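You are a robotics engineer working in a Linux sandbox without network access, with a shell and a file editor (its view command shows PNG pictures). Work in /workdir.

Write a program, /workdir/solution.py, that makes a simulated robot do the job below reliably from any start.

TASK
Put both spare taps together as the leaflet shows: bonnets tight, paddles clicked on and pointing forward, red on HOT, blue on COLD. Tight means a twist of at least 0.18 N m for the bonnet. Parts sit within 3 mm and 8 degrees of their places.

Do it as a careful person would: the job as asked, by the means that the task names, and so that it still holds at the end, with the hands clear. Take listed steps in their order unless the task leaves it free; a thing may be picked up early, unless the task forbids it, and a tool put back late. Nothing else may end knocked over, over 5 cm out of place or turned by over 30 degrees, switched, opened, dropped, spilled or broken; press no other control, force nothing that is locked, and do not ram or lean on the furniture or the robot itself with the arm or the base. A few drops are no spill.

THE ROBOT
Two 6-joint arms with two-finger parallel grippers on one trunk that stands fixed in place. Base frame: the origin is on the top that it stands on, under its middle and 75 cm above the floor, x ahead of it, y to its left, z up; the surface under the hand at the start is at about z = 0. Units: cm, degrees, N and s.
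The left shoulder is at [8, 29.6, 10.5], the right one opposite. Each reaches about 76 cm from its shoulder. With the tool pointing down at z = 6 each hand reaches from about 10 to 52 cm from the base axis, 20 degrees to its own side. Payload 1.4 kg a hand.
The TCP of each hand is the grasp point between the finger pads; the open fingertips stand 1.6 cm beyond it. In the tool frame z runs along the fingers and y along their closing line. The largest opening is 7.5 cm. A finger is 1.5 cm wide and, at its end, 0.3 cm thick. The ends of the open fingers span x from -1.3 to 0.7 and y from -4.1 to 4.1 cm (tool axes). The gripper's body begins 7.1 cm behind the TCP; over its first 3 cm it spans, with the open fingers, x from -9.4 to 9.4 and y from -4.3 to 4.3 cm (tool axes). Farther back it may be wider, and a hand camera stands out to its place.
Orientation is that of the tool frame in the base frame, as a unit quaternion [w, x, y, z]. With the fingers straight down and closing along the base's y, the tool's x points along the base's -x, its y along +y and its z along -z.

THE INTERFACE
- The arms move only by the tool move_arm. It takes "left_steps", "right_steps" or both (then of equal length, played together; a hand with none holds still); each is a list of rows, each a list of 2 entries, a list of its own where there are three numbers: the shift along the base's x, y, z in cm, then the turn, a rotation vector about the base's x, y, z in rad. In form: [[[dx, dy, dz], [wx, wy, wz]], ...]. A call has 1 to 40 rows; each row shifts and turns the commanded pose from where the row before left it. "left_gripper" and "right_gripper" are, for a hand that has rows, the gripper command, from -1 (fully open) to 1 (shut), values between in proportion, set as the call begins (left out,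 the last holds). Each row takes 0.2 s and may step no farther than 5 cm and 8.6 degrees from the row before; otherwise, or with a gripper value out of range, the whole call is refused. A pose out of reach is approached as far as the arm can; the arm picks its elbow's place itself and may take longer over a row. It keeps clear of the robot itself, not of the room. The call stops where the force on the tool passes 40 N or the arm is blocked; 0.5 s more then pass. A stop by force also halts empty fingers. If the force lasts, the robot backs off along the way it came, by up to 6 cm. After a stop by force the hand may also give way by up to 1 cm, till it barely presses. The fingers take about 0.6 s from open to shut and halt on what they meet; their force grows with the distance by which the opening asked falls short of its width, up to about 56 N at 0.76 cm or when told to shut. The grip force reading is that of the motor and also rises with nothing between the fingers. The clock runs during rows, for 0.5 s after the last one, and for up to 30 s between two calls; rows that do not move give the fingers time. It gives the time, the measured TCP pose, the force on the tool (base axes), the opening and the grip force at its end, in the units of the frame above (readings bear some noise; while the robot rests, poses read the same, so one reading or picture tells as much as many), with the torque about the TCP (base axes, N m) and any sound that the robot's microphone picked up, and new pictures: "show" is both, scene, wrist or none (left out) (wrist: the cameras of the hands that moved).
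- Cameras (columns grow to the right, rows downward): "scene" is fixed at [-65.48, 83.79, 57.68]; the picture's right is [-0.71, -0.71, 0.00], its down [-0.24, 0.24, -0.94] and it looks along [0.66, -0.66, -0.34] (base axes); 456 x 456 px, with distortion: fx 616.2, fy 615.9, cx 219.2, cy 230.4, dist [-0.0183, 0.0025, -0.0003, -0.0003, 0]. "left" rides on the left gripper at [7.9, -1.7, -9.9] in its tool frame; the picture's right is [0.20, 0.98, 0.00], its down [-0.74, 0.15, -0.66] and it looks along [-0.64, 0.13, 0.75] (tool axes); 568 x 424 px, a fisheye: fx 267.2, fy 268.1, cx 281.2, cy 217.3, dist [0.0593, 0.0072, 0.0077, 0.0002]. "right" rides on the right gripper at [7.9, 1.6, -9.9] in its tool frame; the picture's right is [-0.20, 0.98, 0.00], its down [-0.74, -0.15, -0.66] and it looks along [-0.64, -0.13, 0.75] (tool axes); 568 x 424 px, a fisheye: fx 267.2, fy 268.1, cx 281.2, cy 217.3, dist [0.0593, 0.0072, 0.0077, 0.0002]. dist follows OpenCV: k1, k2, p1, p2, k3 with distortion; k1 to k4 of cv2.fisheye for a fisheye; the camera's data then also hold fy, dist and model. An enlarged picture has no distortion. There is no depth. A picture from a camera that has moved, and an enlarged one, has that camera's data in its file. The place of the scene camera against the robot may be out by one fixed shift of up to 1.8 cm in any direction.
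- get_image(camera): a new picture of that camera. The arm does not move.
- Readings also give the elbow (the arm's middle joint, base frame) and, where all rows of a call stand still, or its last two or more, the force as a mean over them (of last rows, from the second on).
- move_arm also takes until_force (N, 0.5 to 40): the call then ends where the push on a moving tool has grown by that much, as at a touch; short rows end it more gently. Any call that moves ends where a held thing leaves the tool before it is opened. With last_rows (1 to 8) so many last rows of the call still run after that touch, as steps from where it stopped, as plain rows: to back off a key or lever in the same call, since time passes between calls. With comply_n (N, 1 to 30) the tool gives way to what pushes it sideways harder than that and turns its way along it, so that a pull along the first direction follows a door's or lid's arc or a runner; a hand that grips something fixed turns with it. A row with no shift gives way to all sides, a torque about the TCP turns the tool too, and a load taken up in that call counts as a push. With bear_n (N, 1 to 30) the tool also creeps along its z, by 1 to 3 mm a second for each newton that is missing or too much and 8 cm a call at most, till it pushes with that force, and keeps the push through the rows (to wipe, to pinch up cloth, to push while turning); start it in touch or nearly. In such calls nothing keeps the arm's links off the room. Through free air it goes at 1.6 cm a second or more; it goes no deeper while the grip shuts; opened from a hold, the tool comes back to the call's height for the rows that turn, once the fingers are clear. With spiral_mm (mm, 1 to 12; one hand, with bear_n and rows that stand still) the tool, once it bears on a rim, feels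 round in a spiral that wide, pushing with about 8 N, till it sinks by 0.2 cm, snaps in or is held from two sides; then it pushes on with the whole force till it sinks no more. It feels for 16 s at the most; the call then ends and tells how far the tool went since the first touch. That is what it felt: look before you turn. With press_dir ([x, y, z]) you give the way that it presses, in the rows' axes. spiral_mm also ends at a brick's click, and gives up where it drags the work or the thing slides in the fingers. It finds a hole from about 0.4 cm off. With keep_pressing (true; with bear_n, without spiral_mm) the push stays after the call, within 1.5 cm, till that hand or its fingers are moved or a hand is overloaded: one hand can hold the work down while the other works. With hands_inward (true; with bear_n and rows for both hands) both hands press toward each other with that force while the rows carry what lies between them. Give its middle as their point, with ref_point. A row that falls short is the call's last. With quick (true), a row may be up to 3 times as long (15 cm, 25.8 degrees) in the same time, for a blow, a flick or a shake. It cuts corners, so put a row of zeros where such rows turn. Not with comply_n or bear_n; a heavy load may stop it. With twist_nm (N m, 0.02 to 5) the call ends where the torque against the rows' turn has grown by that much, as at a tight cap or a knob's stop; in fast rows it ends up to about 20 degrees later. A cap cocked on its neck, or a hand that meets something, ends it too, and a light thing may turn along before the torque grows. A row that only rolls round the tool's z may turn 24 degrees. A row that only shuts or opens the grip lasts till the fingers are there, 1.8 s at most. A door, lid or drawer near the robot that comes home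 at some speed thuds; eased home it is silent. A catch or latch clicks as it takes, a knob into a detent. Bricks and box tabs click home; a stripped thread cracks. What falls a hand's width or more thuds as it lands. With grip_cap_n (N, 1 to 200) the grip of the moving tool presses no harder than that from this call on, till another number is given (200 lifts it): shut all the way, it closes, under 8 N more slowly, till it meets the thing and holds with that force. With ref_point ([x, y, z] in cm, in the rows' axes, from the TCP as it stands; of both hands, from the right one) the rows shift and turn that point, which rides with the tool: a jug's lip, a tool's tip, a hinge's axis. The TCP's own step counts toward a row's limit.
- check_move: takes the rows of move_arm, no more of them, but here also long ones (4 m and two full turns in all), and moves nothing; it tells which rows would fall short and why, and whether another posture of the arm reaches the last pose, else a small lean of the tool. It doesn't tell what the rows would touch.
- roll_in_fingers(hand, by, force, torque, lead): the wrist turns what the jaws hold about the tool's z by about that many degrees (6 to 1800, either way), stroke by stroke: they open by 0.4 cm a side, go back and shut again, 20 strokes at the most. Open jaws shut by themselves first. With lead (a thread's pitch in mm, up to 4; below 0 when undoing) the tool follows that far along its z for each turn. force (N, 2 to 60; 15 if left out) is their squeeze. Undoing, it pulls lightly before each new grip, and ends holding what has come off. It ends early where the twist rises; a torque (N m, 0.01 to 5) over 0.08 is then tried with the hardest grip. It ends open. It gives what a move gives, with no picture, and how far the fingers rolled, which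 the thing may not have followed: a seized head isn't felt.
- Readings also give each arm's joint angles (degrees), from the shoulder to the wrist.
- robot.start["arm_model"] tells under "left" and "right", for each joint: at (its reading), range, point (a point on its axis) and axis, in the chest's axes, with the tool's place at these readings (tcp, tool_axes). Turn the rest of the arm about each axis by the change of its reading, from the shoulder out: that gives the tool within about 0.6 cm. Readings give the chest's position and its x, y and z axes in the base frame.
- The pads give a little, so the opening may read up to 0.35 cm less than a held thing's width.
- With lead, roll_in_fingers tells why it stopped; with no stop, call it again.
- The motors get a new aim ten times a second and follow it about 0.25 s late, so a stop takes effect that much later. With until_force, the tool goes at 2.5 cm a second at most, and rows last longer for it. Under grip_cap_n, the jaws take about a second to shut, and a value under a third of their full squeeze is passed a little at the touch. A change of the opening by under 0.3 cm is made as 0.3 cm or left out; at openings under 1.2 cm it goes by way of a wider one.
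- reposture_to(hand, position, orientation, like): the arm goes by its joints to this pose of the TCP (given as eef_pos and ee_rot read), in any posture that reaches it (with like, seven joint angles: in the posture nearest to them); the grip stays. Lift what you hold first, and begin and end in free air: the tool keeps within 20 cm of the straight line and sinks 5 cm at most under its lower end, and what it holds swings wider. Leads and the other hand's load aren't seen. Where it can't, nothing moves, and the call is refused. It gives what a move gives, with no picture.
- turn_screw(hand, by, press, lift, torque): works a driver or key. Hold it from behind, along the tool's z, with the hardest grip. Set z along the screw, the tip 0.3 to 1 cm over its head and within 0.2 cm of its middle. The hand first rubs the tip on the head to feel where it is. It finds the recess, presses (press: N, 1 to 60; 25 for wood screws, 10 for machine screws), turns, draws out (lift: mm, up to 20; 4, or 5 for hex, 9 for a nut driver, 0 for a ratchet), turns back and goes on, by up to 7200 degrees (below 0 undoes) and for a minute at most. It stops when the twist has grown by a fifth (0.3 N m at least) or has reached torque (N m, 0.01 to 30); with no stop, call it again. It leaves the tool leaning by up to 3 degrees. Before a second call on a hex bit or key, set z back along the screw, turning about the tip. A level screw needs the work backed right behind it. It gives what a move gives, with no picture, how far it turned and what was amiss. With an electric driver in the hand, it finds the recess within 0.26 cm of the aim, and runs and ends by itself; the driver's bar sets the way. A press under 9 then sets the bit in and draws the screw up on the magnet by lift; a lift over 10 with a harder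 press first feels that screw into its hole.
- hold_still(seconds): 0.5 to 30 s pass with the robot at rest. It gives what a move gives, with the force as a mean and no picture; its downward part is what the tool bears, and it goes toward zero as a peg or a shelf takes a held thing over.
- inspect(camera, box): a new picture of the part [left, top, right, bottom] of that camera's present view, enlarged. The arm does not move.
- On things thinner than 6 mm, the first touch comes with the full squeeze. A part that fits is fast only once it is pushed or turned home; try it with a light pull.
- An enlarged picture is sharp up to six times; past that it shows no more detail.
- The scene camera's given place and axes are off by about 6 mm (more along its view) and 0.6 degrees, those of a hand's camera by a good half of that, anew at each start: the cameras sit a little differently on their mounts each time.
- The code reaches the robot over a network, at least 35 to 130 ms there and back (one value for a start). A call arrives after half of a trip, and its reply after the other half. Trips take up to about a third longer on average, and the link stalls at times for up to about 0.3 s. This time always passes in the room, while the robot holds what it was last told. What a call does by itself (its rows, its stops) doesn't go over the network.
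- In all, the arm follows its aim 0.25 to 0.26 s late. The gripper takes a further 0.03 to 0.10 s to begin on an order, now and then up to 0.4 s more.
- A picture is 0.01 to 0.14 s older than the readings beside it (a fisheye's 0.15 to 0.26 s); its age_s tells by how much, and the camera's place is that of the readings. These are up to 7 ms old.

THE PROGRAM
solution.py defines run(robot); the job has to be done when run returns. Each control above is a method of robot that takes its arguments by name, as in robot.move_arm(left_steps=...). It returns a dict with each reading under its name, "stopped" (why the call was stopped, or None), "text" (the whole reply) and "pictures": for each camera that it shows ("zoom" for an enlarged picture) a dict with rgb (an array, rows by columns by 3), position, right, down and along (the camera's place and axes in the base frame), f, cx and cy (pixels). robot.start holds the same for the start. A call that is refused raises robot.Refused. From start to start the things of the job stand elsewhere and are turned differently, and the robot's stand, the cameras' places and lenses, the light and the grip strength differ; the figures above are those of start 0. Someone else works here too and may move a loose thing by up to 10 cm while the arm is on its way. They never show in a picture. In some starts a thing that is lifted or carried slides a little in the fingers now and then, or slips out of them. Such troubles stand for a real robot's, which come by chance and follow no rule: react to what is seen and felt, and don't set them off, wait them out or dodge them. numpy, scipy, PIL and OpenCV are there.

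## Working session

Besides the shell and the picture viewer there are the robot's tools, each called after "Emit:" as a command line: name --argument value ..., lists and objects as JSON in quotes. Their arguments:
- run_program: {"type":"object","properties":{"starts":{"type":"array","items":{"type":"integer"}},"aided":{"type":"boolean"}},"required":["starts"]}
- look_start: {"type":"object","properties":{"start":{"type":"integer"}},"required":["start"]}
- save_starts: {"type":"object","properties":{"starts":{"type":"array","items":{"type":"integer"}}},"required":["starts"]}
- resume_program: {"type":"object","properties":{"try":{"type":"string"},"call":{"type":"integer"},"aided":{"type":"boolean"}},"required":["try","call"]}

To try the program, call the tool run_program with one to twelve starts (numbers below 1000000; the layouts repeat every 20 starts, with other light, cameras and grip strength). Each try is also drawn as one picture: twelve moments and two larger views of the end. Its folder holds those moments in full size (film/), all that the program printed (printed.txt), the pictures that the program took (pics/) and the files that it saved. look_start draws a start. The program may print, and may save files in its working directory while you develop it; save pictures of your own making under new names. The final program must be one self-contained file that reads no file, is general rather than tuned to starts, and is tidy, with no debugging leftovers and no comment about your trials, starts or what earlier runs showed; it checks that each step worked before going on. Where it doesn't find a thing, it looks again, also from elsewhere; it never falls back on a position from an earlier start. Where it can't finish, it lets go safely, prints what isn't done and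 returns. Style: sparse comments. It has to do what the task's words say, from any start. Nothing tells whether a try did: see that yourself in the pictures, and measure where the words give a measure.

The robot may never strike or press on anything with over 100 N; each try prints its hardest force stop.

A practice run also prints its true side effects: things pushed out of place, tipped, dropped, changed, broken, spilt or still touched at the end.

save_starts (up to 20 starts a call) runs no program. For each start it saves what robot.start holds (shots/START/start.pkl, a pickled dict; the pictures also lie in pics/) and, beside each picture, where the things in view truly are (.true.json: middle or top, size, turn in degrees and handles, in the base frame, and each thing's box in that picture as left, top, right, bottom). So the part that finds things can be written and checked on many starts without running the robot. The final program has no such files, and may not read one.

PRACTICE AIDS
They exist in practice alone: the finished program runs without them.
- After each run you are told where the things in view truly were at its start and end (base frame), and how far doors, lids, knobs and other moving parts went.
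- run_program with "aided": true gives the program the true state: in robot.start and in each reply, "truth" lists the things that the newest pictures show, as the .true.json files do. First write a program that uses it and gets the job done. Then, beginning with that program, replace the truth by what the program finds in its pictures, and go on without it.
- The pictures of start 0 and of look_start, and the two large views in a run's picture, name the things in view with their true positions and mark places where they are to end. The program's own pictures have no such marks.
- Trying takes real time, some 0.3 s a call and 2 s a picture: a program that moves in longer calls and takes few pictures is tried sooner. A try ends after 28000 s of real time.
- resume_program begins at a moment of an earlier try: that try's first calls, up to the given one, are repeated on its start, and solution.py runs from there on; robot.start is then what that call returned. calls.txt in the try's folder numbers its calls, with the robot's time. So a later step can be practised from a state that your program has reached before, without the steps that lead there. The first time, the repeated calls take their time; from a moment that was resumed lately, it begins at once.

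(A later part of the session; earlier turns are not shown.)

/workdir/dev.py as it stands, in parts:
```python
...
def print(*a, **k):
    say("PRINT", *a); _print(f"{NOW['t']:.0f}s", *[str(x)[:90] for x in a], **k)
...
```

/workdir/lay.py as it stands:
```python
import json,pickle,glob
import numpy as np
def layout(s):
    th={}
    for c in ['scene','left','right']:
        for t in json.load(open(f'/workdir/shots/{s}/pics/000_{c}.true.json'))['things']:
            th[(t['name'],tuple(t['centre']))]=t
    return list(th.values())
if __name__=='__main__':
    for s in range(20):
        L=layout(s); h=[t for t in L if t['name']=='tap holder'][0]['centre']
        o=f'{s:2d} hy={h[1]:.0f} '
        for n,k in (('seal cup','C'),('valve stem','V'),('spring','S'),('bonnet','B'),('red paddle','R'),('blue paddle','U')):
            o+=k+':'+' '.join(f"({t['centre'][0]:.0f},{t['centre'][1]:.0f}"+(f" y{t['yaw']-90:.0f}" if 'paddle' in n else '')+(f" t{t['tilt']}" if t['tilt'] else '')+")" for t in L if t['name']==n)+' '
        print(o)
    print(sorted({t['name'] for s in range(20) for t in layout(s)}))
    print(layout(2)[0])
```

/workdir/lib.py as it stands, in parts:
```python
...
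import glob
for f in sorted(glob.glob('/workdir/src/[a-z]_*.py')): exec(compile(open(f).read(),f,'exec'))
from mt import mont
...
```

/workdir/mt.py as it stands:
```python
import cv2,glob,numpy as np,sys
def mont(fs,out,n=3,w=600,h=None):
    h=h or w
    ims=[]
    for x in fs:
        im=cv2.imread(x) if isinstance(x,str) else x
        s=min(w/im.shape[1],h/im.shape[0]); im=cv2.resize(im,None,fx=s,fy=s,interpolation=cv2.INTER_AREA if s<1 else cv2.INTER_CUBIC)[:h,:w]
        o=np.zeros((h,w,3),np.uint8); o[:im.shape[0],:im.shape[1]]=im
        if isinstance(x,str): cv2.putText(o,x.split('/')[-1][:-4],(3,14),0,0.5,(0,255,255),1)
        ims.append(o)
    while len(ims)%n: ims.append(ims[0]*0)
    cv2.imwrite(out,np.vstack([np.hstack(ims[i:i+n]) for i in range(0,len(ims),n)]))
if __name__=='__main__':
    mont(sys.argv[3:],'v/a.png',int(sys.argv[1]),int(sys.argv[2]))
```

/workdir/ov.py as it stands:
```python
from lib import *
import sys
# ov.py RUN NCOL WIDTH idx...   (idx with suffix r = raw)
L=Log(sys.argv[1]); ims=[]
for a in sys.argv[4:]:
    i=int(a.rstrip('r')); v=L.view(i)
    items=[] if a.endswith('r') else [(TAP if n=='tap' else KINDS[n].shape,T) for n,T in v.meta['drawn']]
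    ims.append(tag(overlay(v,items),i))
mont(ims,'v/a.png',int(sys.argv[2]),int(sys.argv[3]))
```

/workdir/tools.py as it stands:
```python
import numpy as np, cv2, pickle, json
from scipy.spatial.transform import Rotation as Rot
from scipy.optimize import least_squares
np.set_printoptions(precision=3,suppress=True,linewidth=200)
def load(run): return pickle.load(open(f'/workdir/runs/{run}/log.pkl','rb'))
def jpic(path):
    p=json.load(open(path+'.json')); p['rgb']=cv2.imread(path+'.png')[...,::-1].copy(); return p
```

```bash
cd /workdir && cat svl.py; cat t39.py; ls *.pkl; grep -c . t13.py
```

```text
from lib import *
np.set_printoptions(precision=2,suppress=True,linewidth=200)
class Cal: pass
def load(f='sv.pkl'):
    data=pickle.load(open(f,'rb'))
    for d in data:
        vs=[]
        for x in d['views']:
            v=View.__new__(View); vars(v).update(x); v.known=np.float32(0); vs.append(v)
        d['views']=vs; c=Cal(); c.board=d['board']; d['scene']=Scene(c)
    return data
def true_pose(k,c,t,board):
    K=KINDS[k]; R=turn((t['yaw']-90)*DEG*UP+heading(board[:3,0])*UP) if not K.round else np.eye(3)
    if t['tilt']>45: R=turn([-np.pi/2,0,0])
    return pose(R,c-R@([2.05,0,.8] if not K.round else [0,0,K.height/2]))
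from fake import *
import time,sys
def st(s): return f"{s.arm.name} cost {s.cost:.1f} G {s.G[:3, 3]} yaw {yaw_of(s.G) / DEG:.0f} pitch {pitch_of(s.G) / DEG:.0f} mid {s.held.middle}"
for a in sys.argv[1:]:
    run,idx,name=a.split(','); idx=int(idx)
    job=job_at(run,idx)
    for a in job.arms: a.held=None
    K=next(k for n,k in KINDS.items() if name in n); t=max((t for t in job.scene.things if t.kind is K),key=lambda t:t.trust)
    if not job.lacking(K): job.scene.fitted={n:[k for k in l if k is not K] for n,l in job.scene.fitted.items()}
    t0=time.time()
    try: print(run,name,st(job.choose([t])),round(time.time()-t0,1))
    except Trouble as e: print(run,name,e,round(time.time()-t0,1))
stem.pkl
sv.pkl
18
```

```bash
cd /workdir && mkdir -p /tmp/old && sed 's#/workdir/src/#/workdir/old/src_024/#' lib.py > /tmp/old/lib.py && cp svl.py t13.py tools.py mt.py /tmp/old/ && sed -i 's/ns+=len(seeds(v,d\[.scene.\]))/ns+=0/' t13.py /tmp/old/t13.py && (cd /tmp/old && mkdir -p v && timeout 560 python3 t13.py /workdir/sv.pkl > /workdir/o1.txt 2>&1 &) ; timeout 560 python3 t13.py > o2.txt 2>&1; sleep 10; echo OLD; cut -c1-420 o1.txt; echo NEW; cut -c1-420 o2.txt
```

```text
OLD
20 seeds 0 t 21 seal 0.69/38 0.66/36; seal 0.89/69 0.87/70 0.90/75; valv 0.73/27 0.57/12 0.82/31; valv 0.69/23 0.68/14; spri 0.32/10L90 0.31/10L90e0.4 0.29/9L90 0.30/9L90; spri 0.41/15 0.35/12L90e0.7; bonn 0.78/43 0.82/63 0.87/75 0.89/78; bonn 0.86/74 0.77/56 0.85/76; red  0.84/91 0.78/82 0.80/87; blue 0.74/63 0.79/73 0.78/68 0.78/68
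   FP 
23 seeds 0 t 21 seal 0.78/50 0.71/41 0.79/51; seal 0.86/66 0.70/41; valv 0.63/24; valv 0.87/39 0.84/35 0.80/30 0.85/39; spri 0.73/27 0.49/20 0.47/19; spri 0.69/26e0.4 0.61/25 0.54/23 0.51/22 0.54/23 0.66/25; bonn 0.89/82; bonn 0.89/73 0.90/76 0.88/72 0.90/82 0.92/78; red  0.89/96 0.88/97 0.83/88 0.83/87; blue 0.80/78
   FP spring0.32/9L0
32 seeds 0 t 18 seal 0.90/73 0.86/66 0.81/51; seal 0.90/70 0.88/69 0.83/56; valv 0.85/37 0.86/36 0.85/34; valv 0.80/30 0.67/20 0.69/22 0.82/35 0.81/38; spri 0.58/21 0.52/21; spri 0.64/26 0.58/23 0.60/23 0.51/20; bonn 0.80/44 0.84/64; bonn 0.86/73 0.86/74 0.87/75 0.83/68; red  0.84/88 0.78/78 0.80/80 0.76/49 0.79/74 0.79/70; blue 0.83/92 0.83/66 0.88/73 0.82/88
   FP 
34 seeds 0 t 19 seal 0.91/70 0.92/80 0.95/77; seal 0.74/35 0.91/76 0.93/79 0.90/76; valv 0.62/19e0.5 0.69/22 0.64/21; valv 0.80/32 0.77/18 0.79/34 0.77/33; spri 0.42/17 0.45/14 0.36/12; spri 0.71/27 0.63/26; bonn 0.84/69 0.81/67; bonn 0.84/72 0.79/49 0.61/26 0.78/59; red  0.82/82 0.76/49 0.78/77; blue 0.72/68e0.4 0.85/88 0.74/42
   FP 
38 seeds 0 t 15 seal 0.79/52 0.78/33 0.78/52; seal 0.89/69 0.85/61; valv 0.74/30 0.82/33 0.81/32; valv 0.82/24 0.87/36 0.85/35; spri 0.43/17 0.46/17; spri 0.50/19; bonn 0.75/58 0.75/60 0.81/70 0.78/57; bonn 0.88/48 0.86/78 0.86/68; red  0.84/84 0.83/80; blue 0.64/40L10e0.5 0.64/41L10 0.71/59L10 0.75/65L10
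   FP 
39 seeds 0 t 13 seal 0.74/47 0.88/68; seal 0.71/43 0.55/20 0.81/53; valv 0.81/39 0.78/20 0.79/34e0.7; valv 0.77/35 0.78/27 0.73/32; spri 0.93/24 0.95/26 0.72/29 0.74/29e0.5; spri 0.91/32 0.91/28 0.75/32; bonn 0.87/79 0.87/71e0.7; bonn 0.87/44 0.89/77 0.85/64 0.89/80; red  0.85/97 0.83/92 0.86/87; blue 0.85/93
   FP 
NEW
20 seeds 0 t 21 seal 0.70/40 0.66/34; seal 0.89/68 0.87/70 0.90/74; valv 0.73/27 0.57/12 0.82/31; valv 0.69/23 0.68/14; spri 0.32/10L90 0.31/10L90e0.4 0.29/9L90 0.30/9L90; spri 0.41/15 0.35/12L90e0.7; bonn 0.78/43 0.82/63 0.87/75 0.89/78; bonn 0.86/74 0.77/56 0.85/76; red  0.84/91 0.78/82 0.80/87; blue 0.74/63 0.79/73 0.78/68 0.78/68
   FP 
23 seeds 0 t 20 seal 0.78/52 0.70/37 0.78/50; seal 0.86/64 0.70/41; valv 0.63/24; valv 0.87/39 0.84/35 0.80/30 0.85/39; spri 0.73/27 0.49/20 0.47/19; spri 0.69/26e0.4 0.61/25 0.54/23 0.51/22 0.54/23 0.66/25; bonn 0.89/82; bonn 0.89/73 0.90/76 0.88/72 0.90/82 0.92/78; red  0.89/96 0.88/97 0.83/88 0.83/87; blue 0.80/78
   FP spring0.32/9L0
32 seeds 0 t 16 seal 0.90/70 0.86/64 0.81/51; seal 0.90/72 0.89/70 0.83/55; valv 0.85/37 0.86/36 0.85/34; valv 0.80/30 0.67/20 0.69/22 0.82/35 0.81/38; spri 0.58/21 0.52/21; spri 0.64/26 0.58/23 0.60/23 0.51/20; bonn 0.80/44 0.84/64; bonn 0.86/73 0.86/74 0.87/75 0.83/68; red  0.84/88 0.78/78 0.80/80 0.76/49 0.79/74 0.79/70; blue 0.83/92 0.83/66 0.88/73 0.82/88
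   FP 
34 seeds 0 t 20 seal 0.91/73 0.92/80 0.95/75; seal 0.74/34 0.91/72 0.93/77 0.90/76; valv 0.62/19e0.5 0.69/22 0.64/21; valv 0.80/32 0.77/18 0.79/34 0.77/33; spri 0.42/17 0.45/14 0.36/12; spri 0.71/27 0.63/26; bonn 0.84/69 0.81/67; bonn 0.84/72 0.79/49 0.61/26 0.78/59; red  0.82/82 0.76/49 0.78/77; blue 0.72/68e0.4 0.85/88 0.74/42
   FP bonnet0.56/15L90
38 seeds 0 t 16 seal 0.79/53 0.78/34 0.78/52; seal 0.88/69 0.85/60; valv 0.74/30 0.82/33 0.81/32; valv 0.82/24 0.87/36 0.85/35; spri 0.43/17 0.46/17; spri 0.50/19; bonn 0.75/58 0.75/60 0.81/70 0.78/57; bonn 0.88/48 0.86/78 0.86/68; red  0.84/84 0.83/80; blue 0.60/32L10e0.5 0.64/41L10 0.71/59L10 0.75/65L10
   FP 
39 seeds 0 t 14 seal 0.74/46 0.88/67; seal 0.71/42 0.81/52; valv 0.81/39 0.78/20 0.79/34e0.7; valv 0.77/35 0.78/27 0.73/32; spri 0.93/24 0.95/26 0.72/29 0.74/29e0.5; spri 0.91/32 0.91/28 0.75/32; bonn 0.87/79 0.87/71e0.7; bonn 0.87/44 0.89/77 0.85/64 0.89/80; red  0.85/97 0.83/92 0.86/87; blue 0.85/93
   FP 
```

```bash
cd /workdir && for s in 240 252 258 242; do echo == $s; cat runs/024_start$s/printed.txt | cut -c1-120; done
```

```text
== 240
174s stopped in row 9 (right hand): the held thing left the tool; trying again
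278s no way found to get the part onto a tap; trying again
278s no way found to get the part onto a tap; trying again
361s no seal cup is to be had; trying again
487s the seal cup is not where it was; trying again
542s the seal cup is not where it was; trying again
822s the valve stem did not go onto the COLD tap; trying again
1484s stopped in row 35 (left hand): the held thing left the tool; trying again
1541s both taps are put together
1541s real 3976 cpu 559 calls 786
== 252
702s no way found to get the part onto a tap; trying again
702s no way found to get the part onto a tap; trying again
768s no red paddle is to be had; trying again
768s no way found to get the part onto a tap; trying again
768s no way found to get the part onto a tap; trying again
839s no red paddle is to be had; trying again
993s both taps are put together
993s real 2570 cpu 185 calls 581
== 258
112s stopped in row 4 (left hand): the held thing left the tool; trying again
270s stopped in row 12 (left hand): the held thing left the tool; trying again
976s the left arm cannot reach [ 33.1 -10.5   9.5]; trying again
977s the left arm cannot reach [ 33.3 -12.1   7.4]; trying again
1079s something is in the way of the fingers at the blue paddle; trying again
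1096s something is in the way of the fingers at the blue paddle; trying again
1114s something is in the way of the fingers at the blue paddle; trying again
1197s no blue paddle is to be had; trying again
1226s something is in the way of the fingers at the blue paddle; trying again
1247s something is in the way of the fingers at the blue paddle; trying again
1279s something is in the way of the fingers at the blue paddle; trying again
1308s no way found to get the part onto a tap; trying again
1308s no way found to get the part onto a tap; trying again
1308s the left arm finds no clear way; trying again
1398s no blue paddle is to be had; trying again
1486s both taps are put together
1486s real 3542 cpu 456 calls 838
== 242
456s the spring did not go onto the HOT tap; trying again
474s the spring did not go onto the HOT tap; trying again
504s the bonnet is not where it was; trying again
915s the right arm cannot reach [28.9 -3.7 12.3]; trying again
1046s both taps are put together
1046s real 2861 cpu 162 calls 657
```

```bash
cd /workdir && grep -n -v "  board\|  sight" runs/024_start252/trace.txt | awk -F'[][]' '{split($2,a," "); t=a[3]+0; if (t>=690 && t<=960) print}' | cut -c1-200 | head -90
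```

```text
307:[394 c394 693s]   bonnet 394 COLD moved [0.07 0.48 0.14] height 6.02
308:[395 c395 697s]   close 3.25 40.00 F [0.3, -0.7, -0.3]
309:[396 c396 698s]   stop/heard: stopped in row 4 (right hand): the torque grew by the amount asked; th None
310:[397 c397 699s]   stop/heard: stopped in row 4 (right hand): the torque grew by the amount asked; th None
311:[399 c399 702s] ==== insist fit ['red paddle']
312:[399 c399 702s] PRINT no way found to get the part onto a tap; trying again
313:[399 c399 702s]  recover
314:[399 c399 702s] PRINT no way found to get the part onto a tap; trying again
315:[399 c399 702s]  recover
316:[399 c399 702s]  search red paddle
352:[446 c446 762s]   map spring [ 24.09 -34.01   1.2 ] lean 0 yaw 0 sc 0.40 trust 12
353:[446 c446 762s]   map seal cup [ 28.13 -35.04   1.44] lean 90 yaw -84 sc 0.63 trust 18
354:[446 c446 762s]   map blue paddle [25.63 11.22  1.31] lean 1 yaw 98 sc 0.81 trust 505
355:[446 c446 762s]   map red paddle [ 29.65 -37.78   1.28] lean 1 yaw -62 sc 0.79 trust 589
357:[449 c449 768s]   tap 449 HOT moved [ 0.19 -0.07  0.38] part None lean None
358:[449 c449 768s]   on_tap 449 None
359:[449 c449 768s] PRINT no red paddle is to be had; trying again
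360:[449 c449 768s]  recover
361:[449 c449 768s] PRINT no way found to get the part onto a tap; trying again
362:[449 c449 768s]  recover
363:[449 c449 768s] PRINT no way found to get the part onto a tap; trying again
364:[449 c449 768s]  recover
365:[449 c449 768s]  search red paddle
398:[494 c494 831s]   map spring [ 24.09 -34.01   1.2 ] lean 0 yaw 0 sc 0.40 trust 12
399:[494 c494 831s]   map seal cup [ 28.13 -35.04   1.44] lean 90 yaw -84 sc 0.63 trust 18
400:[494 c494 831s]   map red paddle [ 29.63 -37.82   1.33] lean 1 yaw -63 sc 0.85 trust 811
401:[494 c494 831s]   map blue paddle [25.62 11.2   1.33] lean 0 yaw 98 sc 0.86 trust 873
403:[497 c497 839s]   tap 497 HOT moved [0.4  0.04 0.15] part None lean None
404:[497 c497 839s]   on_tap 497 None
405:[497 c497 839s] PRINT no red paddle is to be had; trying again
406:[497 c497 839s]  recover
407:[497 c497 839s]  choose right cost 16.3 G [ 28.51 -35.81   2.34] yaw -48 pitch 1  red paddle [ 29.63 -37.82   1.33] lean 1 yaw -63 sc 0.85
410:[500 c500 848s]   relocate 500 red paddle [ 29.64 -37.82   1.31] lean 0 yaw -63 sc 0.84 [ 0.13 -0.09 -0.14]
411:[501 c501 848s]   relocate 501 red paddle [ 29.65 -37.84   1.31] lean 0 yaw -62 sc 0.85 [ 0.21 -0.28 -0.27]
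412:[501 c501 848s]  choose right cost 16.2 G [ 28.54 -35.83   2.35] yaw -47 pitch 0  red paddle [ 29.65 -37.84   1.31] lean 0 yaw -62 sc 0.84
413:[503 c503 854s]   relocate 503 red paddle [ 29.64 -37.85   1.31] lean 0 yaw -62 sc 0.84 [-0.12 -0.18 -0.01]
414:[504 c504 856s]   lower left -0.01 z 2.33 F [-1.2, -0.4, 0.2]
415:[505 c505 858s]   close 1.68 53.80 F [0.2, 1.1, 1.4]
416:[506 c506 858s]   held 506 True 0.75 open 1.68 mid [-2.47 -0.49  0.92] moved [-1.83  0.43 -0.75] [ 0.25  0.5  -1.35]
417:[507 c507 860s]  put_down right cost 6.3 G [ 37.77 -37.03   2.23] yaw -106 pitch 1 
420:[511 c511 866s]   held 511 True 0.57 open 1.68 mid [-2.48 -0.54  0.99] moved [-0.18 -0.55  0.63] [-0.02  0.43  1.25]
421:[512 c512 870s]   lower left 0.15 z 2.28 F [-1.2, 0.6, -0.2]
422:[514 c514 873s]  choose right cost 5.8 G [ 37.54 -37.65   2.36] yaw 60 pitch 15  red paddle [ 36.61 -39.27   1.33] lean 0 yaw -120 sc 1.00
425:[517 c517 882s]   relocate 517 red paddle [ 36.79 -39.1    1.39] lean 1 yaw -119 sc 0.41 [1.81 1.71 0.57]
426:[518 c518 882s]   relocate 518 red paddle [ 37.31 -39.2    1.26] lean 0 yaw -105 sc 0.88 [ 0.07 -0.01  0.  ]
427:[518 c518 882s]  choose right cost 6.3 G [ 37.82 -37.4    2.33] yaw 75 pitch 15  red paddle [ 37.31 -39.2    1.26] lean 0 yaw -105 sc 0.86
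429:[522 c522 892s]   relocate 522 red paddle [ 37.34 -39.12   1.22] lean 0 yaw -105 sc 0.87 [ 0.27  0.75 -0.41]
430:[523 c523 894s]   lower left 0.04 z 2.32 F [-0.6, 0.1, 1.1]
431:[524 c524 896s]   close 1.68 54.00 F [-0.2, -0.2, 1.1]
432:[525 c525 896s]   held 525 True 0.83 open 1.68 mid [ 2.03 -0.01  0.53] moved [ 0.37 -0.09 -0.49] [ 0.21 -0.33  0.11]
433:[526 c526 898s]  insert right cost 2.6 G [28.09 -8.29 10.46] yaw 0 pitch 15 HOT
435:[529 c529 904s]   held 529 True 0.83 open 1.68 mid [ 2.04 -0.    0.54] moved [0.06 0.08 0.04] [ 0.33 -0.13  0.25]
436:[529 c529 904s]   tap 529 HOT moved [0.35 0.12 0.04] part [ -2.94 -31.87 107.54] lean [-0.1  0.7]
437:[531 c531 907s]   stop/heard: stopped in row 2 (right hand): the force on the tool changed by as muc None
438:[532 c532 908s]   lower left 0.16 z 10.62 F [-0.3, 1.0, 0.5]
439:[533 c533 908s]   held 533 True 0.84 open 1.68 mid [ 2.04 -0.    0.54] moved [-0.01 -0.02  0.01] [ 0.01 -0.04 -0.09]
440:[534 c534 910s]   stop/heard: stopped in row 5 (right hand): the force on the tool changed by as muc snap
441:[537 c537 913s]   tap 537 HOT moved [-0.    0.59  0.02] part None lean None
442:[537 c537 913s]   on_tap 537 (array([0.02, 0.03, 8.64]), 0.9, 'lean', 0, 'yaw', -0.0)
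443:[537 c537 913s] ==== insist fit ['blue paddle']
444:[537 c537 913s]  choose left cost 4.5 G [25.92  9.18  2.37] yaw -82 pitch 0  blue paddle [25.62 11.2   1.33] lean 0 yaw 98 sc 0.86
447:[542 c542 928s]   relocate 542 blue paddle [25.62 11.12  1.27] lean 0 yaw 98 sc 0.90 [-0.02 -0.84 -0.63]
448:[543 c543 928s]   relocate 543 blue paddle [25.63 11.11  1.25] lean 1 yaw 98 sc 0.92 [ 0.12 -0.12 -0.13]
449:[543 c543 928s]  choose left cost 4.5 G [25.91  9.1   2.32] yaw -82 pitch 1  blue paddle [25.63 11.11  1.25] lean 1 yaw 98 sc 0.91
450:[545 c545 932s]   relocate 545 blue paddle [25.58 11.04  1.25] lean 1 yaw 98 sc 0.91 [-0.54 -0.63  0.02]
451:[546 c546 934s]   lower left 0.02 z 2.34 F [1.0, -0.2, 1.1]
452:[547 c547 936s]   close 1.68 53.40 F [-0.4, 1.1, -0.1]
453:[548 c548 936s]   held 548 True 0.90 open 1.68 mid [ 1.97 -0.    0.96] moved [-0.25 -0.02 -0.28] [ 0.07 -0.15 -0.14]
454:[549 c549 938s]  put_down left cost 4.2 G [20.21  0.66  2.29] yaw 30 pitch -0 
457:[553 c553 944s]   held 553 True 0.85 open 1.68 mid [ 1.71 -0.04  2.07] moved [-2.62 -0.39 11.04] [  0.17 -21.68  -1.13]
458:[554 c554 949s]   stop/heard: stopped in row 5 (left hand): the force on the tool changed by as much None
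459:[554 c554 949s]   lower left 0.26 z 2.73 F [0.5, 0.1, 0.1]
460:[556 c556 952s]  choose right cost 1.2 G [20.27  0.7   2.37] yaw 30 pitch 0  blue paddle [18.5  -0.32  1.33] lean 0 yaw -150 sc 1.00
```

```bash
cd /workdir && grep -n -v "  board\|  sight\|  map" runs/024_start258/trace.txt | awk -F'[][]' '{split($2,a," "); t=a[3]+0; if (t>=900 && t<=1486) print}' | cut -d: -f2- | cut -c1-170 | head -130
```

```text
[521 c521 905s]   close 3.26 21.10 F [-2.0, 2.6, 0.0]
[525 c525 922s]   bonnet 525 COLD moved [ 0.85 -0.1  -0.32] height 6.26
[528 c528 927s]   close 3.31 25.90 F [0.3, -1.2, 0.7]
[532 c532 944s]   bonnet 532 COLD moved [-0.47 -0.03  0.52] height 6.10
[535 c535 950s]   close 3.31 25.80 F [0.8, -0.9, 1.4]
[536 c536 958s]   stop/heard: stopped in row 28 (left hand): the torque grew by the amount asked; th None
[539 c539 966s]   bonnet 539 COLD moved [ 0.46  0.98 -0.1 ] height 6.02
[541 c541 970s]   close 3.26 41.30 F [-0.2, -0.5, -0.8]
[542 c542 971s]   stop/heard: stopped in row 3 (left hand): the torque grew by the amount asked; the None
[543 c543 972s]   stop/heard: stopped in row 3 (left hand): the torque grew by the amount asked; the None
[545 c545 976s] ==== insist fit ['red paddle']
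[545 c545 976s]  choose left cost 4.2 G [ 33.31 -12.35   2.33] yaw -1 pitch 15  red paddle [ 31.45 -12.32   1.21] lean 0 yaw 179 sc 0.86
[545 c545 976s] PRINT the left arm cannot reach [ 33.1 -10.5   9.5]; trying again
[545 c545 976s]  recover
[546 c546 977s]  choose left cost 5.2 G [ 33.31 -12.35   2.33] yaw -1 pitch 15  red paddle [ 31.45 -12.32   1.21] lean 0 yaw 179 sc 0.86
[546 c546 977s] PRINT the left arm cannot reach [ 33.3 -12.1   7.4]; trying again
[546 c546 977s]  recover
[546 c546 977s]  choose right cost 5.6 G [ 33.49 -12.36   2.26] yaw -1 pitch 0  red paddle [ 31.45 -12.32   1.21] lean 0 yaw 179 sc 0.86
[551 c551 990s]   relocate 551 red paddle [ 31.5  -12.22   1.24] lean 1 yaw 179 sc 0.91 [0.51 1.07 0.27]
[552 c552 990s]   relocate 552 red paddle [ 31.5  -12.22   1.25] lean 1 yaw 179 sc 0.92 [0.08 0.   0.13]
[552 c552 990s]  choose right cost 7.7 G [ 33.58 -12.26   2.24] yaw -1 pitch -1  red paddle [ 31.5  -12.22   1.25] lean 1 yaw 179 sc 0.91
[554 c554 998s]   relocate 554 red paddle [ 31.55 -12.19   1.28] lean 1 yaw 179 sc 0.92 [0.45 0.23 0.31]
[555 c555 1000s]   lower left 0.02 z 2.30 F [-0.2, -0.2, 0.3]
[556 c556 1002s]   close 1.68 53.00 F [0.2, 0.1, 2.0]
[557 c557 1002s]   held 557 True 0.90 open 1.68 mid [ 1.95 -0.02  0.98] moved [-0.27 -0.15 -0.01] [ 0.48 -0.56  0.01]
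[558 c558 1004s]  put_down right cost 5.7 G [20.57 -1.57  2.29] yaw 0 pitch -1 
[562 c562 1008s]   held 562 True 0.87 open 1.68 mid [ 1.95 -0.02  0.98] moved [-0.01  0.    0.01] [ 0.1  -0.1   0.04]
[563 c563 1012s]   stop/heard: stopped in row 3 (right hand): the force on the tool changed by as muc None
[563 c563 1012s]   lower left 0.07 z 2.21 F [0.4, 0.3, 1.3]
[565 c565 1015s]  choose left cost 3.1 G [20.65 -1.57  2.37] yaw 0 pitch 0  red paddle [18.61 -1.57  1.33] lean 0 yaw 180 sc 1.00
[569 c569 1029s]   relocate 569 red paddle [18.56 -1.69  1.18] lean 1 yaw -180 sc 0.94 [-0.43 -1.14 -1.54]
[570 c570 1029s]   relocate 570 red paddle [18.57 -1.69  1.17] lean 2 yaw -179 sc 0.95 [ 0.08 -0.06 -0.11]
[570 c570 1029s]  choose left cost 3.0 G [20.58 -1.67  2.27] yaw 1 pitch 2  red paddle [18.57 -1.69  1.17] lean 2 yaw -179 sc 0.94
[572 c572 1032s]   relocate 572 red paddle [18.36 -1.79  1.22] lean 0 yaw -180 sc 0.94 [-2.16 -0.95  0.56]
[573 c573 1034s]   lower left -0.05 z 2.23 F [0.3, -0.3, 0.3]
[575 c575 1038s]   close 1.68 53.10 F [-0.4, -0.7, -0.3]
[576 c576 1038s]   held 576 True 0.92 open 1.68 mid [2.02 0.03 0.9 ] moved [-0.44  0.31 -0.44] [-0.92  1.13  1.05]
[577 c577 1040s]  insert left cost 1.2 G [28.65 16.28 10.37] yaw 0 pitch 1 HOT
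[580 c580 1045s]   held 580 True 0.92 open 1.68 mid [2.03 0.03 0.89] moved [ 0.05  0.02 -0.09] [-0.17  0.35 -0.14]
[580 c580 1045s]   tap 580 HOT moved [0.21 0.13 0.27] part [ -2.09  28.8  109.15] lean [0.77 0.13]
[583 c583 1049s]   lower left 0.11 z 10.51 F [0.5, -0.5, 1.9]
[584 c584 1049s]   held 584 True 0.90 open 1.68 mid [2.02 0.03 0.9 ] moved [-0.02 -0.03  0.06] [-0.23  0.09 -0.13]
[585 c585 1051s]   stop/heard: stopped in row 4 (left hand): the force on the tool changed by as much snap
[588 c588 1054s]   tap 588 HOT moved [ 0.09 -0.49  0.07] part None lean None
[588 c588 1054s]   on_tap 588 (array([ 0.02, -0.05,  8.62]), 0.91, 'lean', 1, 'yaw', 0.6)
[588 c588 1054s] ==== insist fit ['blue paddle']
[588 c588 1054s]  choose left cost 8.5 G [32.66 39.71  2.56] yaw -97 pitch -9  blue paddle [33.37 41.67  1.28] lean 7 yaw 69 sc 0.80
[591 c591 1063s]   relocate 591 blue paddle [33.5  41.62  1.11] lean 6 yaw 68 sc 0.86 [ 1.37 -0.48 -1.75]
[592 c592 1063s]   relocate 592 blue paddle [33.51 41.62  1.1 ] lean 6 yaw 69 sc 0.86 [ 0.13 -0.68 -1.53]
[592 c592 1063s]  choose left cost 9.1 G [32.49 39.95  2.42] yaw -21 pitch 29  blue paddle [33.51 41.62  1.1 ] lean 6 yaw 69 sc 0.86
[596 c596 1076s]   relocate 596 blue paddle [33.41 41.71  1.05] lean 7 yaw 68 sc 0.85 [-1.01  0.91 -0.46]
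[597 c597 1078s]   stop/heard: stopped in row 2 (left hand): the force on the tool changed by as much None
[598 c598 1079s]   stop/heard: stopped in row 1 (left hand): the force on the tool changed by as much None
[598 c598 1079s]   lower left 0.89 z 3.31 F [-2.3, 0.0, 2.6]
[598 c598 1079s] PRINT something is in the way of the fingers at the blue paddle; trying again
[598 c598 1079s]  recover
[599 c599 1081s]  choose left cost 9.3 G [32.37 40.09  2.42] yaw -22 pitch 30  blue paddle [33.41 41.71  1.05] lean 7 yaw 68 sc 0.86
[602 c602 1086s]   relocate 602 blue paddle [33.46 41.69  1.12] lean 6 yaw 68 sc 0.86 [ 0.49 -0.16  0.67]
[603 c603 1086s]   relocate 603 blue paddle [33.46 41.7   1.14] lean 6 yaw 68 sc 0.87 [0.19 0.03 0.07]
[603 c603 1086s]  choose left cost 9.4 G [32.39 40.06  2.46] yaw -22 pitch 32  blue paddle [33.46 41.7   1.14] lean 6 yaw 68 sc 0.86
[605 c605 1093s]   relocate 605 blue paddle [33.42 41.57  1.03] lean 7 yaw 68 sc 0.84 [-0.42 -1.3  -1.11]
[606 c606 1095s]   stop/heard: stopped in row 2 (left hand): the force on the tool changed by as much None
[607 c607 1096s]   stop/heard: stopped in row 1 (left hand): the force on the tool changed by as much None
[607 c607 1096s]   lower left 0.90 z 3.26 F [-1.7, 0.7, 2.1]
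[607 c607 1096s] PRINT something is in the way of the fingers at the blue paddle; trying again
[607 c607 1096s]  recover
[608 c608 1097s]  choose left cost 12.4 G [32.34 39.95  2.37] yaw -22 pitch 32  blue paddle [33.42 41.57  1.03] lean 7 yaw 68 sc 0.86
[611 c611 1105s]   relocate 611 blue paddle [33.55 41.69  1.14] lean 7 yaw 69 sc 0.86 [1.28 1.22 1.12]
[612 c612 1105s]   relocate 612 blue paddle [33.52 41.69  1.21] lean 7 yaw 69 sc 0.87 [-0.32 -0.01  0.69]
[612 c612 1105s]  choose left cost 9.8 G [32.5  40.06  2.58] yaw -21 pitch 30  blue paddle [33.52 41.69  1.21] lean 7 yaw 69 sc 0.86
[614 c614 1111s]   relocate 614 blue paddle [33.48 41.7   1.05] lean 7 yaw 68 sc 0.85 [-0.36  0.13 -1.63]
[615 c615 1113s]   stop/heard: stopped in row 2 (left hand): the force on the tool changed by as much None
[616 c616 1114s]   stop/heard: stopped in row 1 (left hand): the force on the tool changed by as much None
[616 c616 1114s]   lower left 0.93 z 3.35 F [-0.4, 0.2, 1.4]
[616 c616 1114s] PRINT something is in the way of the fingers at the blue paddle; trying again
[616 c616 1114s]  recover
[617 c617 1116s]  search blue paddle
[671 c671 1197s]   tap 671 COLD moved [0.68 0.24 0.35] part None lean None
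[671 c671 1197s]   on_tap 671 None
[671 c671 1197s] PRINT no blue paddle is to be had; trying again
[671 c671 1197s]  recover
[671 c671 1197s]  choose left cost 10.9 G [32.45 40.08  2.42] yaw -22 pitch 30  blue paddle [33.48 41.7   1.05] lean 7 yaw 68 sc 0.86
[674 c674 1213s]   relocate 674 blue paddle [33.53 41.69  1.1 ] lean 6 yaw 69 sc 0.86 [ 0.48 -0.16  0.53]
[675 c675 1213s]   relocate 675 blue paddle [33.54 41.69  1.12] lean 6 yaw 69 sc 0.87 [ 0.26  0.02 -0.01]
[675 c675 1213s]  choose left cost 11.7 G [32.46 40.05  2.43] yaw -21 pitch 32  blue paddle [33.54 41.69  1.12] lean 6 yaw 69 sc 0.86
[677 c677 1223s]   relocate 677 blue paddle [33.47 41.65  1.06] lean 7 yaw 68 sc 0.85 [-0.71 -0.42 -0.57]
[678 c678 1225s]   stop/heard: stopped in row 2 (left hand): the force on the tool changed by as much None
[679 c679 1226s]   stop/heard: stopped in row 1 (left hand): the force on the tool changed by as much None
[679 c679 1226s]   lower left 1.00 z 3.39 F [-0.8, 1.2, 1.8]
[679 c679 1226s] PRINT something is in the way of the fingers at the blue paddle; trying again
[679 c679 1226s]  recover
[680 c680 1228s]  choose left cost 11.6 G [32.38 40.03  2.39] yaw -22 pitch 32  blue paddle [33.47 41.65  1.06] lean 7 yaw 68 sc 0.86
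[683 c683 1234s]   relocate 683 blue paddle [33.53 41.7   1.11] lean 7 yaw 69 sc 0.86 [0.61 0.49 0.51]
[684 c684 1234s]   relocate 684 blue paddle [33.52 41.7   1.15] lean 6 yaw 69 sc 0.87 [ 0.17 -0.04  0.26]
[684 c684 1234s]  choose left cost 13.6 G [32.47 40.06  2.48] yaw -21 pitch 32  blue paddle [33.52 41.7   1.15] lean 6 yaw 69 sc 0.86
[686 c686 1244s]   relocate 686 blue paddle [33.48 41.65  1.01] lean 7 yaw 68 sc 0.85 [-0.45 -0.48 -1.38]
[687 c687 1246s]   stop/heard: stopped in row 2 (left hand): the force on the tool changed by as much None
[688 c688 1247s]   stop/heard: stopped in row 1 (left hand): the force on the tool changed by as much None
[688 c688 1247s]   lower left 0.93 z 3.28 F [-0.6, 0.9, 3.2]
[688 c688 1247s] PRINT something is in the way of the fingers at the blue paddle; trying again
[688 c688 1247s]  recover
[689 c689 1249s]  choose left cost 11.5 G [32.54 39.33  2.38] yaw 69 pitch 23  blue paddle [33.48 41.65  1.01] lean 7 yaw 68 sc 0.86
[692 c692 1259s]   relocate 692 blue paddle [33.39 41.86  0.98] lean 5 yaw 70 sc 0.76 [-0.91  2.05 -0.31]
[693 c693 1259s]   relocate 693 blue paddle [33.39 41.85  0.98] lean 5 yaw 70 sc 0.78 [-0.13 -0.57  0.46]
[693 c693 1259s]  choose left cost 11.7 G [32.36 40.15  2.26] yaw -20 pitch 31  blue paddle [33.39 41.85  0.98] lean 5 yaw 70 sc 0.76
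[697 c697 1276s]   relocate 697 blue paddle [33.55 41.66  0.97] lean 7 yaw 69 sc 0.84 [ 1.58 -1.88 -0.17]
[698 c698 1278s]   stop/heard: stopped in row 2 (left hand): the force on the tool changed by as much None
[699 c699 1279s]   stop/heard: stopped in row 1 (left hand): the force on the tool changed by as much None
[699 c699 1279s]   lower left 1.03 z 3.32 F [-1.3, -0.5, 0.5]
[699 c699 1279s] PRINT something is in the way of the fingers at the blue paddle; trying again
[699 c699 1279s]  recover
[700 c700 1280s]  search blue paddle
[722 c722 1308s] PRINT no way found to get the part onto a tap; trying again
[722 c722 1308s]  recover
[722 c722 1308s] PRINT no way found to get the part onto a tap; trying again
[722 c722 1308s]  recover
[722 c722 1308s]  search blue paddle
[734 c734 1308s] PRINT the left arm finds no clear way; trying again
[734 c734 1308s]  recover
[734 c734 1308s]  search blue paddle
[792 c792 1398s]   tap 792 COLD moved [0.75 0.22 0.29] part None lean None
[792 c792 1398s]   on_tap 792 None
[792 c792 1398s] PRINT no blue paddle is to be had; trying again
[792 c792 1398s]  recover
[792 c792 1398s]  choose left cost 14.8 G [32.22 40.28  2.32] yaw -20 pitch 27  blue paddle [33.18 41.98  0.99] lean 6 yaw 70 sc 0.83
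[795 c795 1407s]   relocate 795 blue paddle [33.61 41.69  1.08] lean 7 yaw 69 sc 0.87 [ 4.31 -2.91  0.9 ]
[796 c796 1407s]   relocate 796 blue paddle [33.61 41.7   1.1 ] lean 7 yaw 69 sc 0.88 [-0.01  0.13  0.26]
[796 c796 1407s]  choose left cost 17.5 G [32.57 39.45  2.29] yaw 54 pitch 23  blue paddle [33.61 41.7   1.1 ] lean 7 yaw 69 sc 0.87
[800 c800 1418s]   relocate 800 blue paddle [33.52 41.72  1.11] lean 6 yaw 70 sc 0.79 [-0.95  0.19  0.12]
[801 c801 1420s]   lower left -0.06 z 2.21 F [-0.4, -0.8, 1.4]
```

```bash
cd /workdir && grep -v "  board\|  sight\|  map" runs/024_start258/trace.txt | tail -32 | cut -c1-170; python3 - <<'E'
from lib import *
from lay import layout
for n in (18,12): print(n); [print('  ',t) for t in layout(n)] if not isinstance(layout(n),dict) else print(layout(n))
E
rm -f v/a.png; python3 ov.py 024_start258 3 480 591 592 596 795 800 802
```

```text
[792 c792 1398s]  choose left cost 14.8 G [32.22 40.28  2.32] yaw -20 pitch 27  blue paddle [33.18 41.98  0.99] lean 6 yaw 70 sc 0.83
[795 c795 1407s]   relocate 795 blue paddle [33.61 41.69  1.08] lean 7 yaw 69 sc 0.87 [ 4.31 -2.91  0.9 ]
[796 c796 1407s]   relocate 796 blue paddle [33.61 41.7   1.1 ] lean 7 yaw 69 sc 0.88 [-0.01  0.13  0.26]
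[796 c796 1407s]  choose left cost 17.5 G [32.57 39.45  2.29] yaw 54 pitch 23  blue paddle [33.61 41.7   1.1 ] lean 7 yaw 69 sc 0.87
[800 c800 1418s]   relocate 800 blue paddle [33.52 41.72  1.11] lean 6 yaw 70 sc 0.79 [-0.95  0.19  0.12]
[801 c801 1420s]   lower left -0.06 z 2.21 F [-0.4, -0.8, 1.4]
[802 c802 1422s]   close 1.70 53.50 F [-0.4, 0.5, -0.7]
[803 c803 1422s]   held 803 True 0.48 open 1.70 mid [-1.54  0.48  1.83] moved [ 3.24 -0.53 -1.  ] [0.41 1.27 0.5 ]
[804 c804 1424s]  put_down left cost 9.7 G [27.12 35.32  2.33] yaw -74 pitch 31 
[808 c808 1433s]   held 808 True 0.54 open 1.70 mid [-1.55  0.46  1.84] moved [-0.13 -0.15  0.17] [0.03 0.17 0.3 ]
[809 c809 1437s]   lower left 0.03 z 2.21 F [-0.6, 0.3, 0.6]
[811 c811 1440s]  choose left cost 3.8 G [27.17 35.04  2.37] yaw 120 pitch 0  blue paddle [28.19 33.27  1.33] lean 0 yaw -60 sc 1.00
[815 c815 1451s]   relocate 815 blue paddle [28.46 32.76  1.36] lean 1 yaw -65 sc 0.90 [ 2.73 -5.11  0.29]
[816 c816 1451s]   relocate 816 blue paddle [28.45 32.77  1.32] lean 1 yaw -65 sc 0.91 [-0.08  0.13 -0.39]
[816 c816 1451s]  choose left cost 3.5 G [27.61 34.62  2.39] yaw 115 pitch 1  blue paddle [28.45 32.77  1.32] lean 1 yaw -65 sc 0.90
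[818 c818 1454s]   relocate 818 blue paddle [28.38 32.75  1.11] lean 1 yaw -65 sc 0.91 [-0.73 -0.28 -2.03]
[819 c819 1456s]   lower left -0.02 z 2.17 F [-0.1, -0.3, 0.4]
[821 c821 1459s]   close 1.68 52.90 F [0.8, 1.4, 0.1]
[822 c822 1459s]   held 822 True 0.90 open 1.68 mid [2.08 0.   1.04] moved [0.18 0.03 0.32] [-0.57  0.48 -0.14]
[823 c823 1461s]  insert left cost 1.5 G [28.55  6.26 10.49] yaw -1 pitch 0 COLD
[827 c827 1469s]   held 827 True 0.91 open 1.68 mid [2.09 0.   1.02] moved [ 0.01  0.01 -0.19] [-0.04  1.29 -0.07]
[827 c827 1469s]   tap 827 COLD moved [0.25 0.27 0.27] part [ -0.01  31.98 105.09] lean [-0.58 -0.41]
[830 c830 1474s]   stop/heard: stopped in row 2 (left hand): the force on the tool changed by as much None
[831 c831 1475s]   lower left 0.17 z 10.71 F [0.0, -0.4, 0.7]
[832 c832 1475s]   held 832 True 0.89 open 1.68 mid [2.09 0.   1.02] moved [ 0.01 -0.03 -0.05] [-0.13  0.1  -0.04]
[833 c833 1477s]   stop/heard: stopped in row 5 (left hand): the force on the tool changed by as much snap
[836 c836 1480s]   tap 836 COLD moved [-0.27  0.23  0.37] part None lean None
[836 c836 1480s]   on_tap 836 (array([-0.01,  0.03,  8.63]), 0.9, 'lean', 1, 'yaw', 0.1)
[836 c836 1480s] ==== insist leave []
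[836 c836 1480s]  recover
[838 c838 1486s] PRINT both taps are put together
[838 c838 1486s] PRINT real 3542 cpu 456 calls 838
18
   {'name': 'seal cup', 'centre': [17.0, 21.7, 1.5], 'size': [1.9, 1.9, 2.0], 'yaw': -35.0, 'tilt': 0, 'foot_top_z': [0.5, 2.5]}
   {'name': 'valve stem', 'centre': [25.1, 32.6, 2.7], 'size': [1.7, 1.7, 4.4], 'yaw': -149.0, 'tilt': 0, 'foot_top_z': [0.5, 4.9]}
   {'name': 'spring', 'centre': [16.0, 44.9, 0.7], 'size': [1.2, 1.2, 1.4], 'yaw': -72.0, 'tilt': 0, 'foot_top_z': [0.0, 1.4]}
   {'name': 'seal cup', 'centre': [20.1, 18.0, 1.5], 'size': [1.9, 1.9, 2.0], 'yaw': -170.0, 'tilt': 0, 'foot_top_z': [0.5, 2.5]}
   {'name': 'valve stem', 'centre': [20.5, -11.8, 2.7], 'size': [1.7, 1.7, 4.4], 'yaw': -10.0, 'tilt': 0, 'foot_top_z': [0.5, 4.9]}
   {'name': 'bonnet', 'centre': [28.8, 26.0, 1.8], 'size': [3.3, 3.3, 2.6], 'yaw': -73.0, 'tilt': 0, 'foot_top_z': [0.5, 3.1]}
   {'name': 'red paddle', 'centre': [31.5, -11.5, 1.3], 'size': [3.4, 5.9, 1.6], 'yaw': -90.0, 'tilt': 0, 'foot_top_z': [0.5, 2.1], 'box': [444, -83, 543, 35]}
   {'name': 'bonnet', 'centre': [29.1, -5.5, 1.8], 'size': [3.3, 3.3, 2.6], 'yaw': 18.0, 'tilt': 0, 'foot_top_z': [0.5, 3.1], 'box': [517, -70, 569, -14]}
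   {'name': 'blue paddle', 'centre': [32.6, 42.5, 1.1], 'size': [3.4, 5.9, 1.6], 'yaw': 159.0, 'tilt': 7, 'foot_top_z': [0.0, 2.2]}
   {'name': 'tap holder', 'centre': [28.5, 12.0, 3.8], 'size': [20.0, 10.0, 6.6], 'yaw': -90.0, 'tilt': 0, 'foot_top_z': [0.5, 7.1]}
   {'name': 'tap kit board', 'centre': [28.5, 12.0, 0.7], 'size': [58.0, 25.0, 1.4], 'yaw': -90.0, 'tilt': 0, 'foot_top_z': [0.0, 1.4], 'box': [376, -111, 610, 135]}
   {'name': 'grey and yellow cloth', 'centre': [57.3, 22.3, 1.1], 'corners': [[65.0, 15.2, 1.1], [66.8, 28.8, 0.9], [44.2, 29.5, 0.3], [48.8, 14.5, 1.6]], 'top_z': 2.8, 'own_corners': [[49.1, 29.0, 0.3], [44.2, 29.5, 0.3], [55.0, 32.8, 0.3], [48.2, 25.5, 0.8]], 'lies_open': 0.32, 'box': [600, 132, 615, 181]}
   {'name': 'dispenser plug', 'centre': [37.0, -52.5, 18.0], 'size': [3.6, 4.0, 4.3], 'yaw': 180.0, 'tilt': 90, 'foot_top_z': [16.0, 20.0], 'box': [-53, 251, -2, 353]}
   {'name': 'blue cold water paddle', 'centre': [45.0, 44.8, 20.0], 'handles': [[43.3, 44.8, 19.8]], 'moves': 'turns', 'axis': [-0.04, -1.0, 0.0], 'pivot': [48.0, 44.7, 20.8], 'now': -0.0, 'shut_open': [0.0, 20.0]}
   {'name': 'leaflet', 'centre': [60.6, -7.9, 13.3], 'size': [42.0, 19.3, 26.5], 'yaw': -89.0, 'tilt': 0, 'foot_top_z': [0.0, 26.5], 'box': [303, 106, 612, 482]}
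   {'name': 'drip tray grille', 'centre': [48.2, 50.2, 2.8], 'size': [21.7, 6.4, 0.4], 'yaw': -92.0, 'tilt': 0, 'foot_top_z': [2.6, 2.9]}
12
   {'name': 'seal cup', 'centre': [18.4, 4.2, 1.5], 'size': [1.9, 1.9, 2.0], 'yaw': -118.0, 'tilt': 0, 'foot_top_z': [0.5, 2.5]}
   {'name': 'valve stem', 'centre': [24.9, 21.1, 2.2], 'size': [1.7, 1.7, 4.4], 'yaw': 129.0, 'tilt': 0, 'foot_top_z': [0.0, 4.4]}
   {'name': 'spring', 'centre': [38.8, 20.3, 0.7], 'size': [1.2, 1.2, 1.4], 'yaw': 19.0, 'tilt': 0, 'foot_top_z': [0.0, 1.4]}
   {'name': 'seal cup', 'centre': [19.5, -38.4, 1.5], 'size': [1.9, 1.9, 2.0], 'yaw': -20.0, 'tilt': 0, 'foot_top_z': [0.5, 2.5], 'box': [87, -91, 101, -83]}
   {'name': 'valve stem', 'centre': [23.7, -34.0, 2.7], 'size': [1.7, 1.7, 4.4], 'yaw': -59.0, 'tilt': 0, 'foot_top_z': [0.5, 4.9], 'box': [118, -105, 180, -55]}
   {'name': 'spring', 'centre': [25.7, -30.6, 1.2], 'size': [1.2, 1.2, 1.4], 'yaw': -128.0, 'tilt': 0, 'foot_top_z': [0.5, 1.9], 'box': [201, -79, 228, -53]}
   {'name': 'bonnet', 'centre': [29.0, 2.7, 1.8], 'size': [3.3, 3.3, 2.6], 'yaw': -73.0, 'tilt': 0, 'foot_top_z': [0.5, 3.1]}
   {'name': 'red paddle', 'centre': [29.4, -37.6, 1.3], 'size': [3.4, 5.9, 1.6], 'yaw': 28.0, 'tilt': 0, 'foot_top_z': [0.5, 2.1], 'box': [106, -20, 178, 62]}
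   {'name': 'bonnet', 'centre': [31.8, -28.0, 1.8], 'size': [3.3, 3.3, 2.6], 'yaw': 1.0, 'tilt': 0, 'foot_top_z': [0.5, 3.1], 'box': [245, -19, 300, 33]}
   {'name': 'blue paddle', 'centre': [25.6, 11.5, 1.3], 'size': [3.4, 5.9, 1.6], 'yaw': -172.0, 'tilt': 0, 'foot_top_z': [0.5, 2.1]}
   {'name': 'red hot water paddle', 'centre': [45.4, 30.1, 20.0], 'handles': [[43.7, 30.1, 19.8]], 'moves': 'turns', 'axis': [-0.04, -1.0, 0.0], 'pivot': [48.4, 29.9, 20.8], 'now': -0.0, 'shut_open': [0.0, 20.0]}
   {'name': 'leaflet', 'centre': [55.7, -44.5, 13.3], 'size': [42.0, 19.3, 26.5], 'yaw': -94.0, 'tilt': 0, 'foot_top_z': [0.0, 26.5], 'box': [-6, 174, 435, 484]}
   {'name': 'tap holder', 'centre': [28.5, -13.0, 3.8], 'size': [20.0, 10.0, 6.6], 'yaw': -90.0, 'tilt': 0, 'foot_top_z': [0.5, 7.1], 'box': [320, -118, 601, 83]}
   {'name': 'tap kit board', 'centre': [28.5, -13.0, 0.7], 'size': [58.0, 25.0, 1.4], 'yaw': -90.0, 'tilt': 0, 'foot_top_z': [0.0, 1.4], 'box': [-12, -75, 615, 176]}
   {'name': 'blue cold water paddle', 'centre': [45.0, 19.8, 20.0], 'handles': [[43.3, 19.8, 19.8]], 'moves': 'turns', 'axis': [-0.04, -1.0, 0.0], 'pivot': [48.0, 19.7, 20.8], 'now': -0.0, 'shut_open': [0.0, 20.0]}
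   {'name': 'drip tray grille', 'centre': [48.2, 25.2, 2.8], 'size': [21.7, 6.4, 0.4], 'yaw': -92.0, 'tilt': 0, 'foot_top_z': [2.6, 2.9]}Traceback (most recent call last):
  File "/workdir/ov.py", line 6, in <module>
    i=int(a.rstrip('r')); v=L.view(i)
                            ~~~~~~^^^
  File "/workdir/lib.py", line 25, in view
    m=s[i][2]['view']; v=View(s.pic(i),m['T'].copy(),placed(m['tool'],hand_solids(m['opening']))); v.tool=m['tool']; v.meta=m; v.index=i; return v
      ~~~~~~~^^^^^^^^
KeyError: 'view'
```

```bash
cd /workdir && rm -f v/a.png; python3 ov.py 024_start258 3 480 591 592 596 795 800 803 && ls v/a.png
```

```text
v/a.png
```

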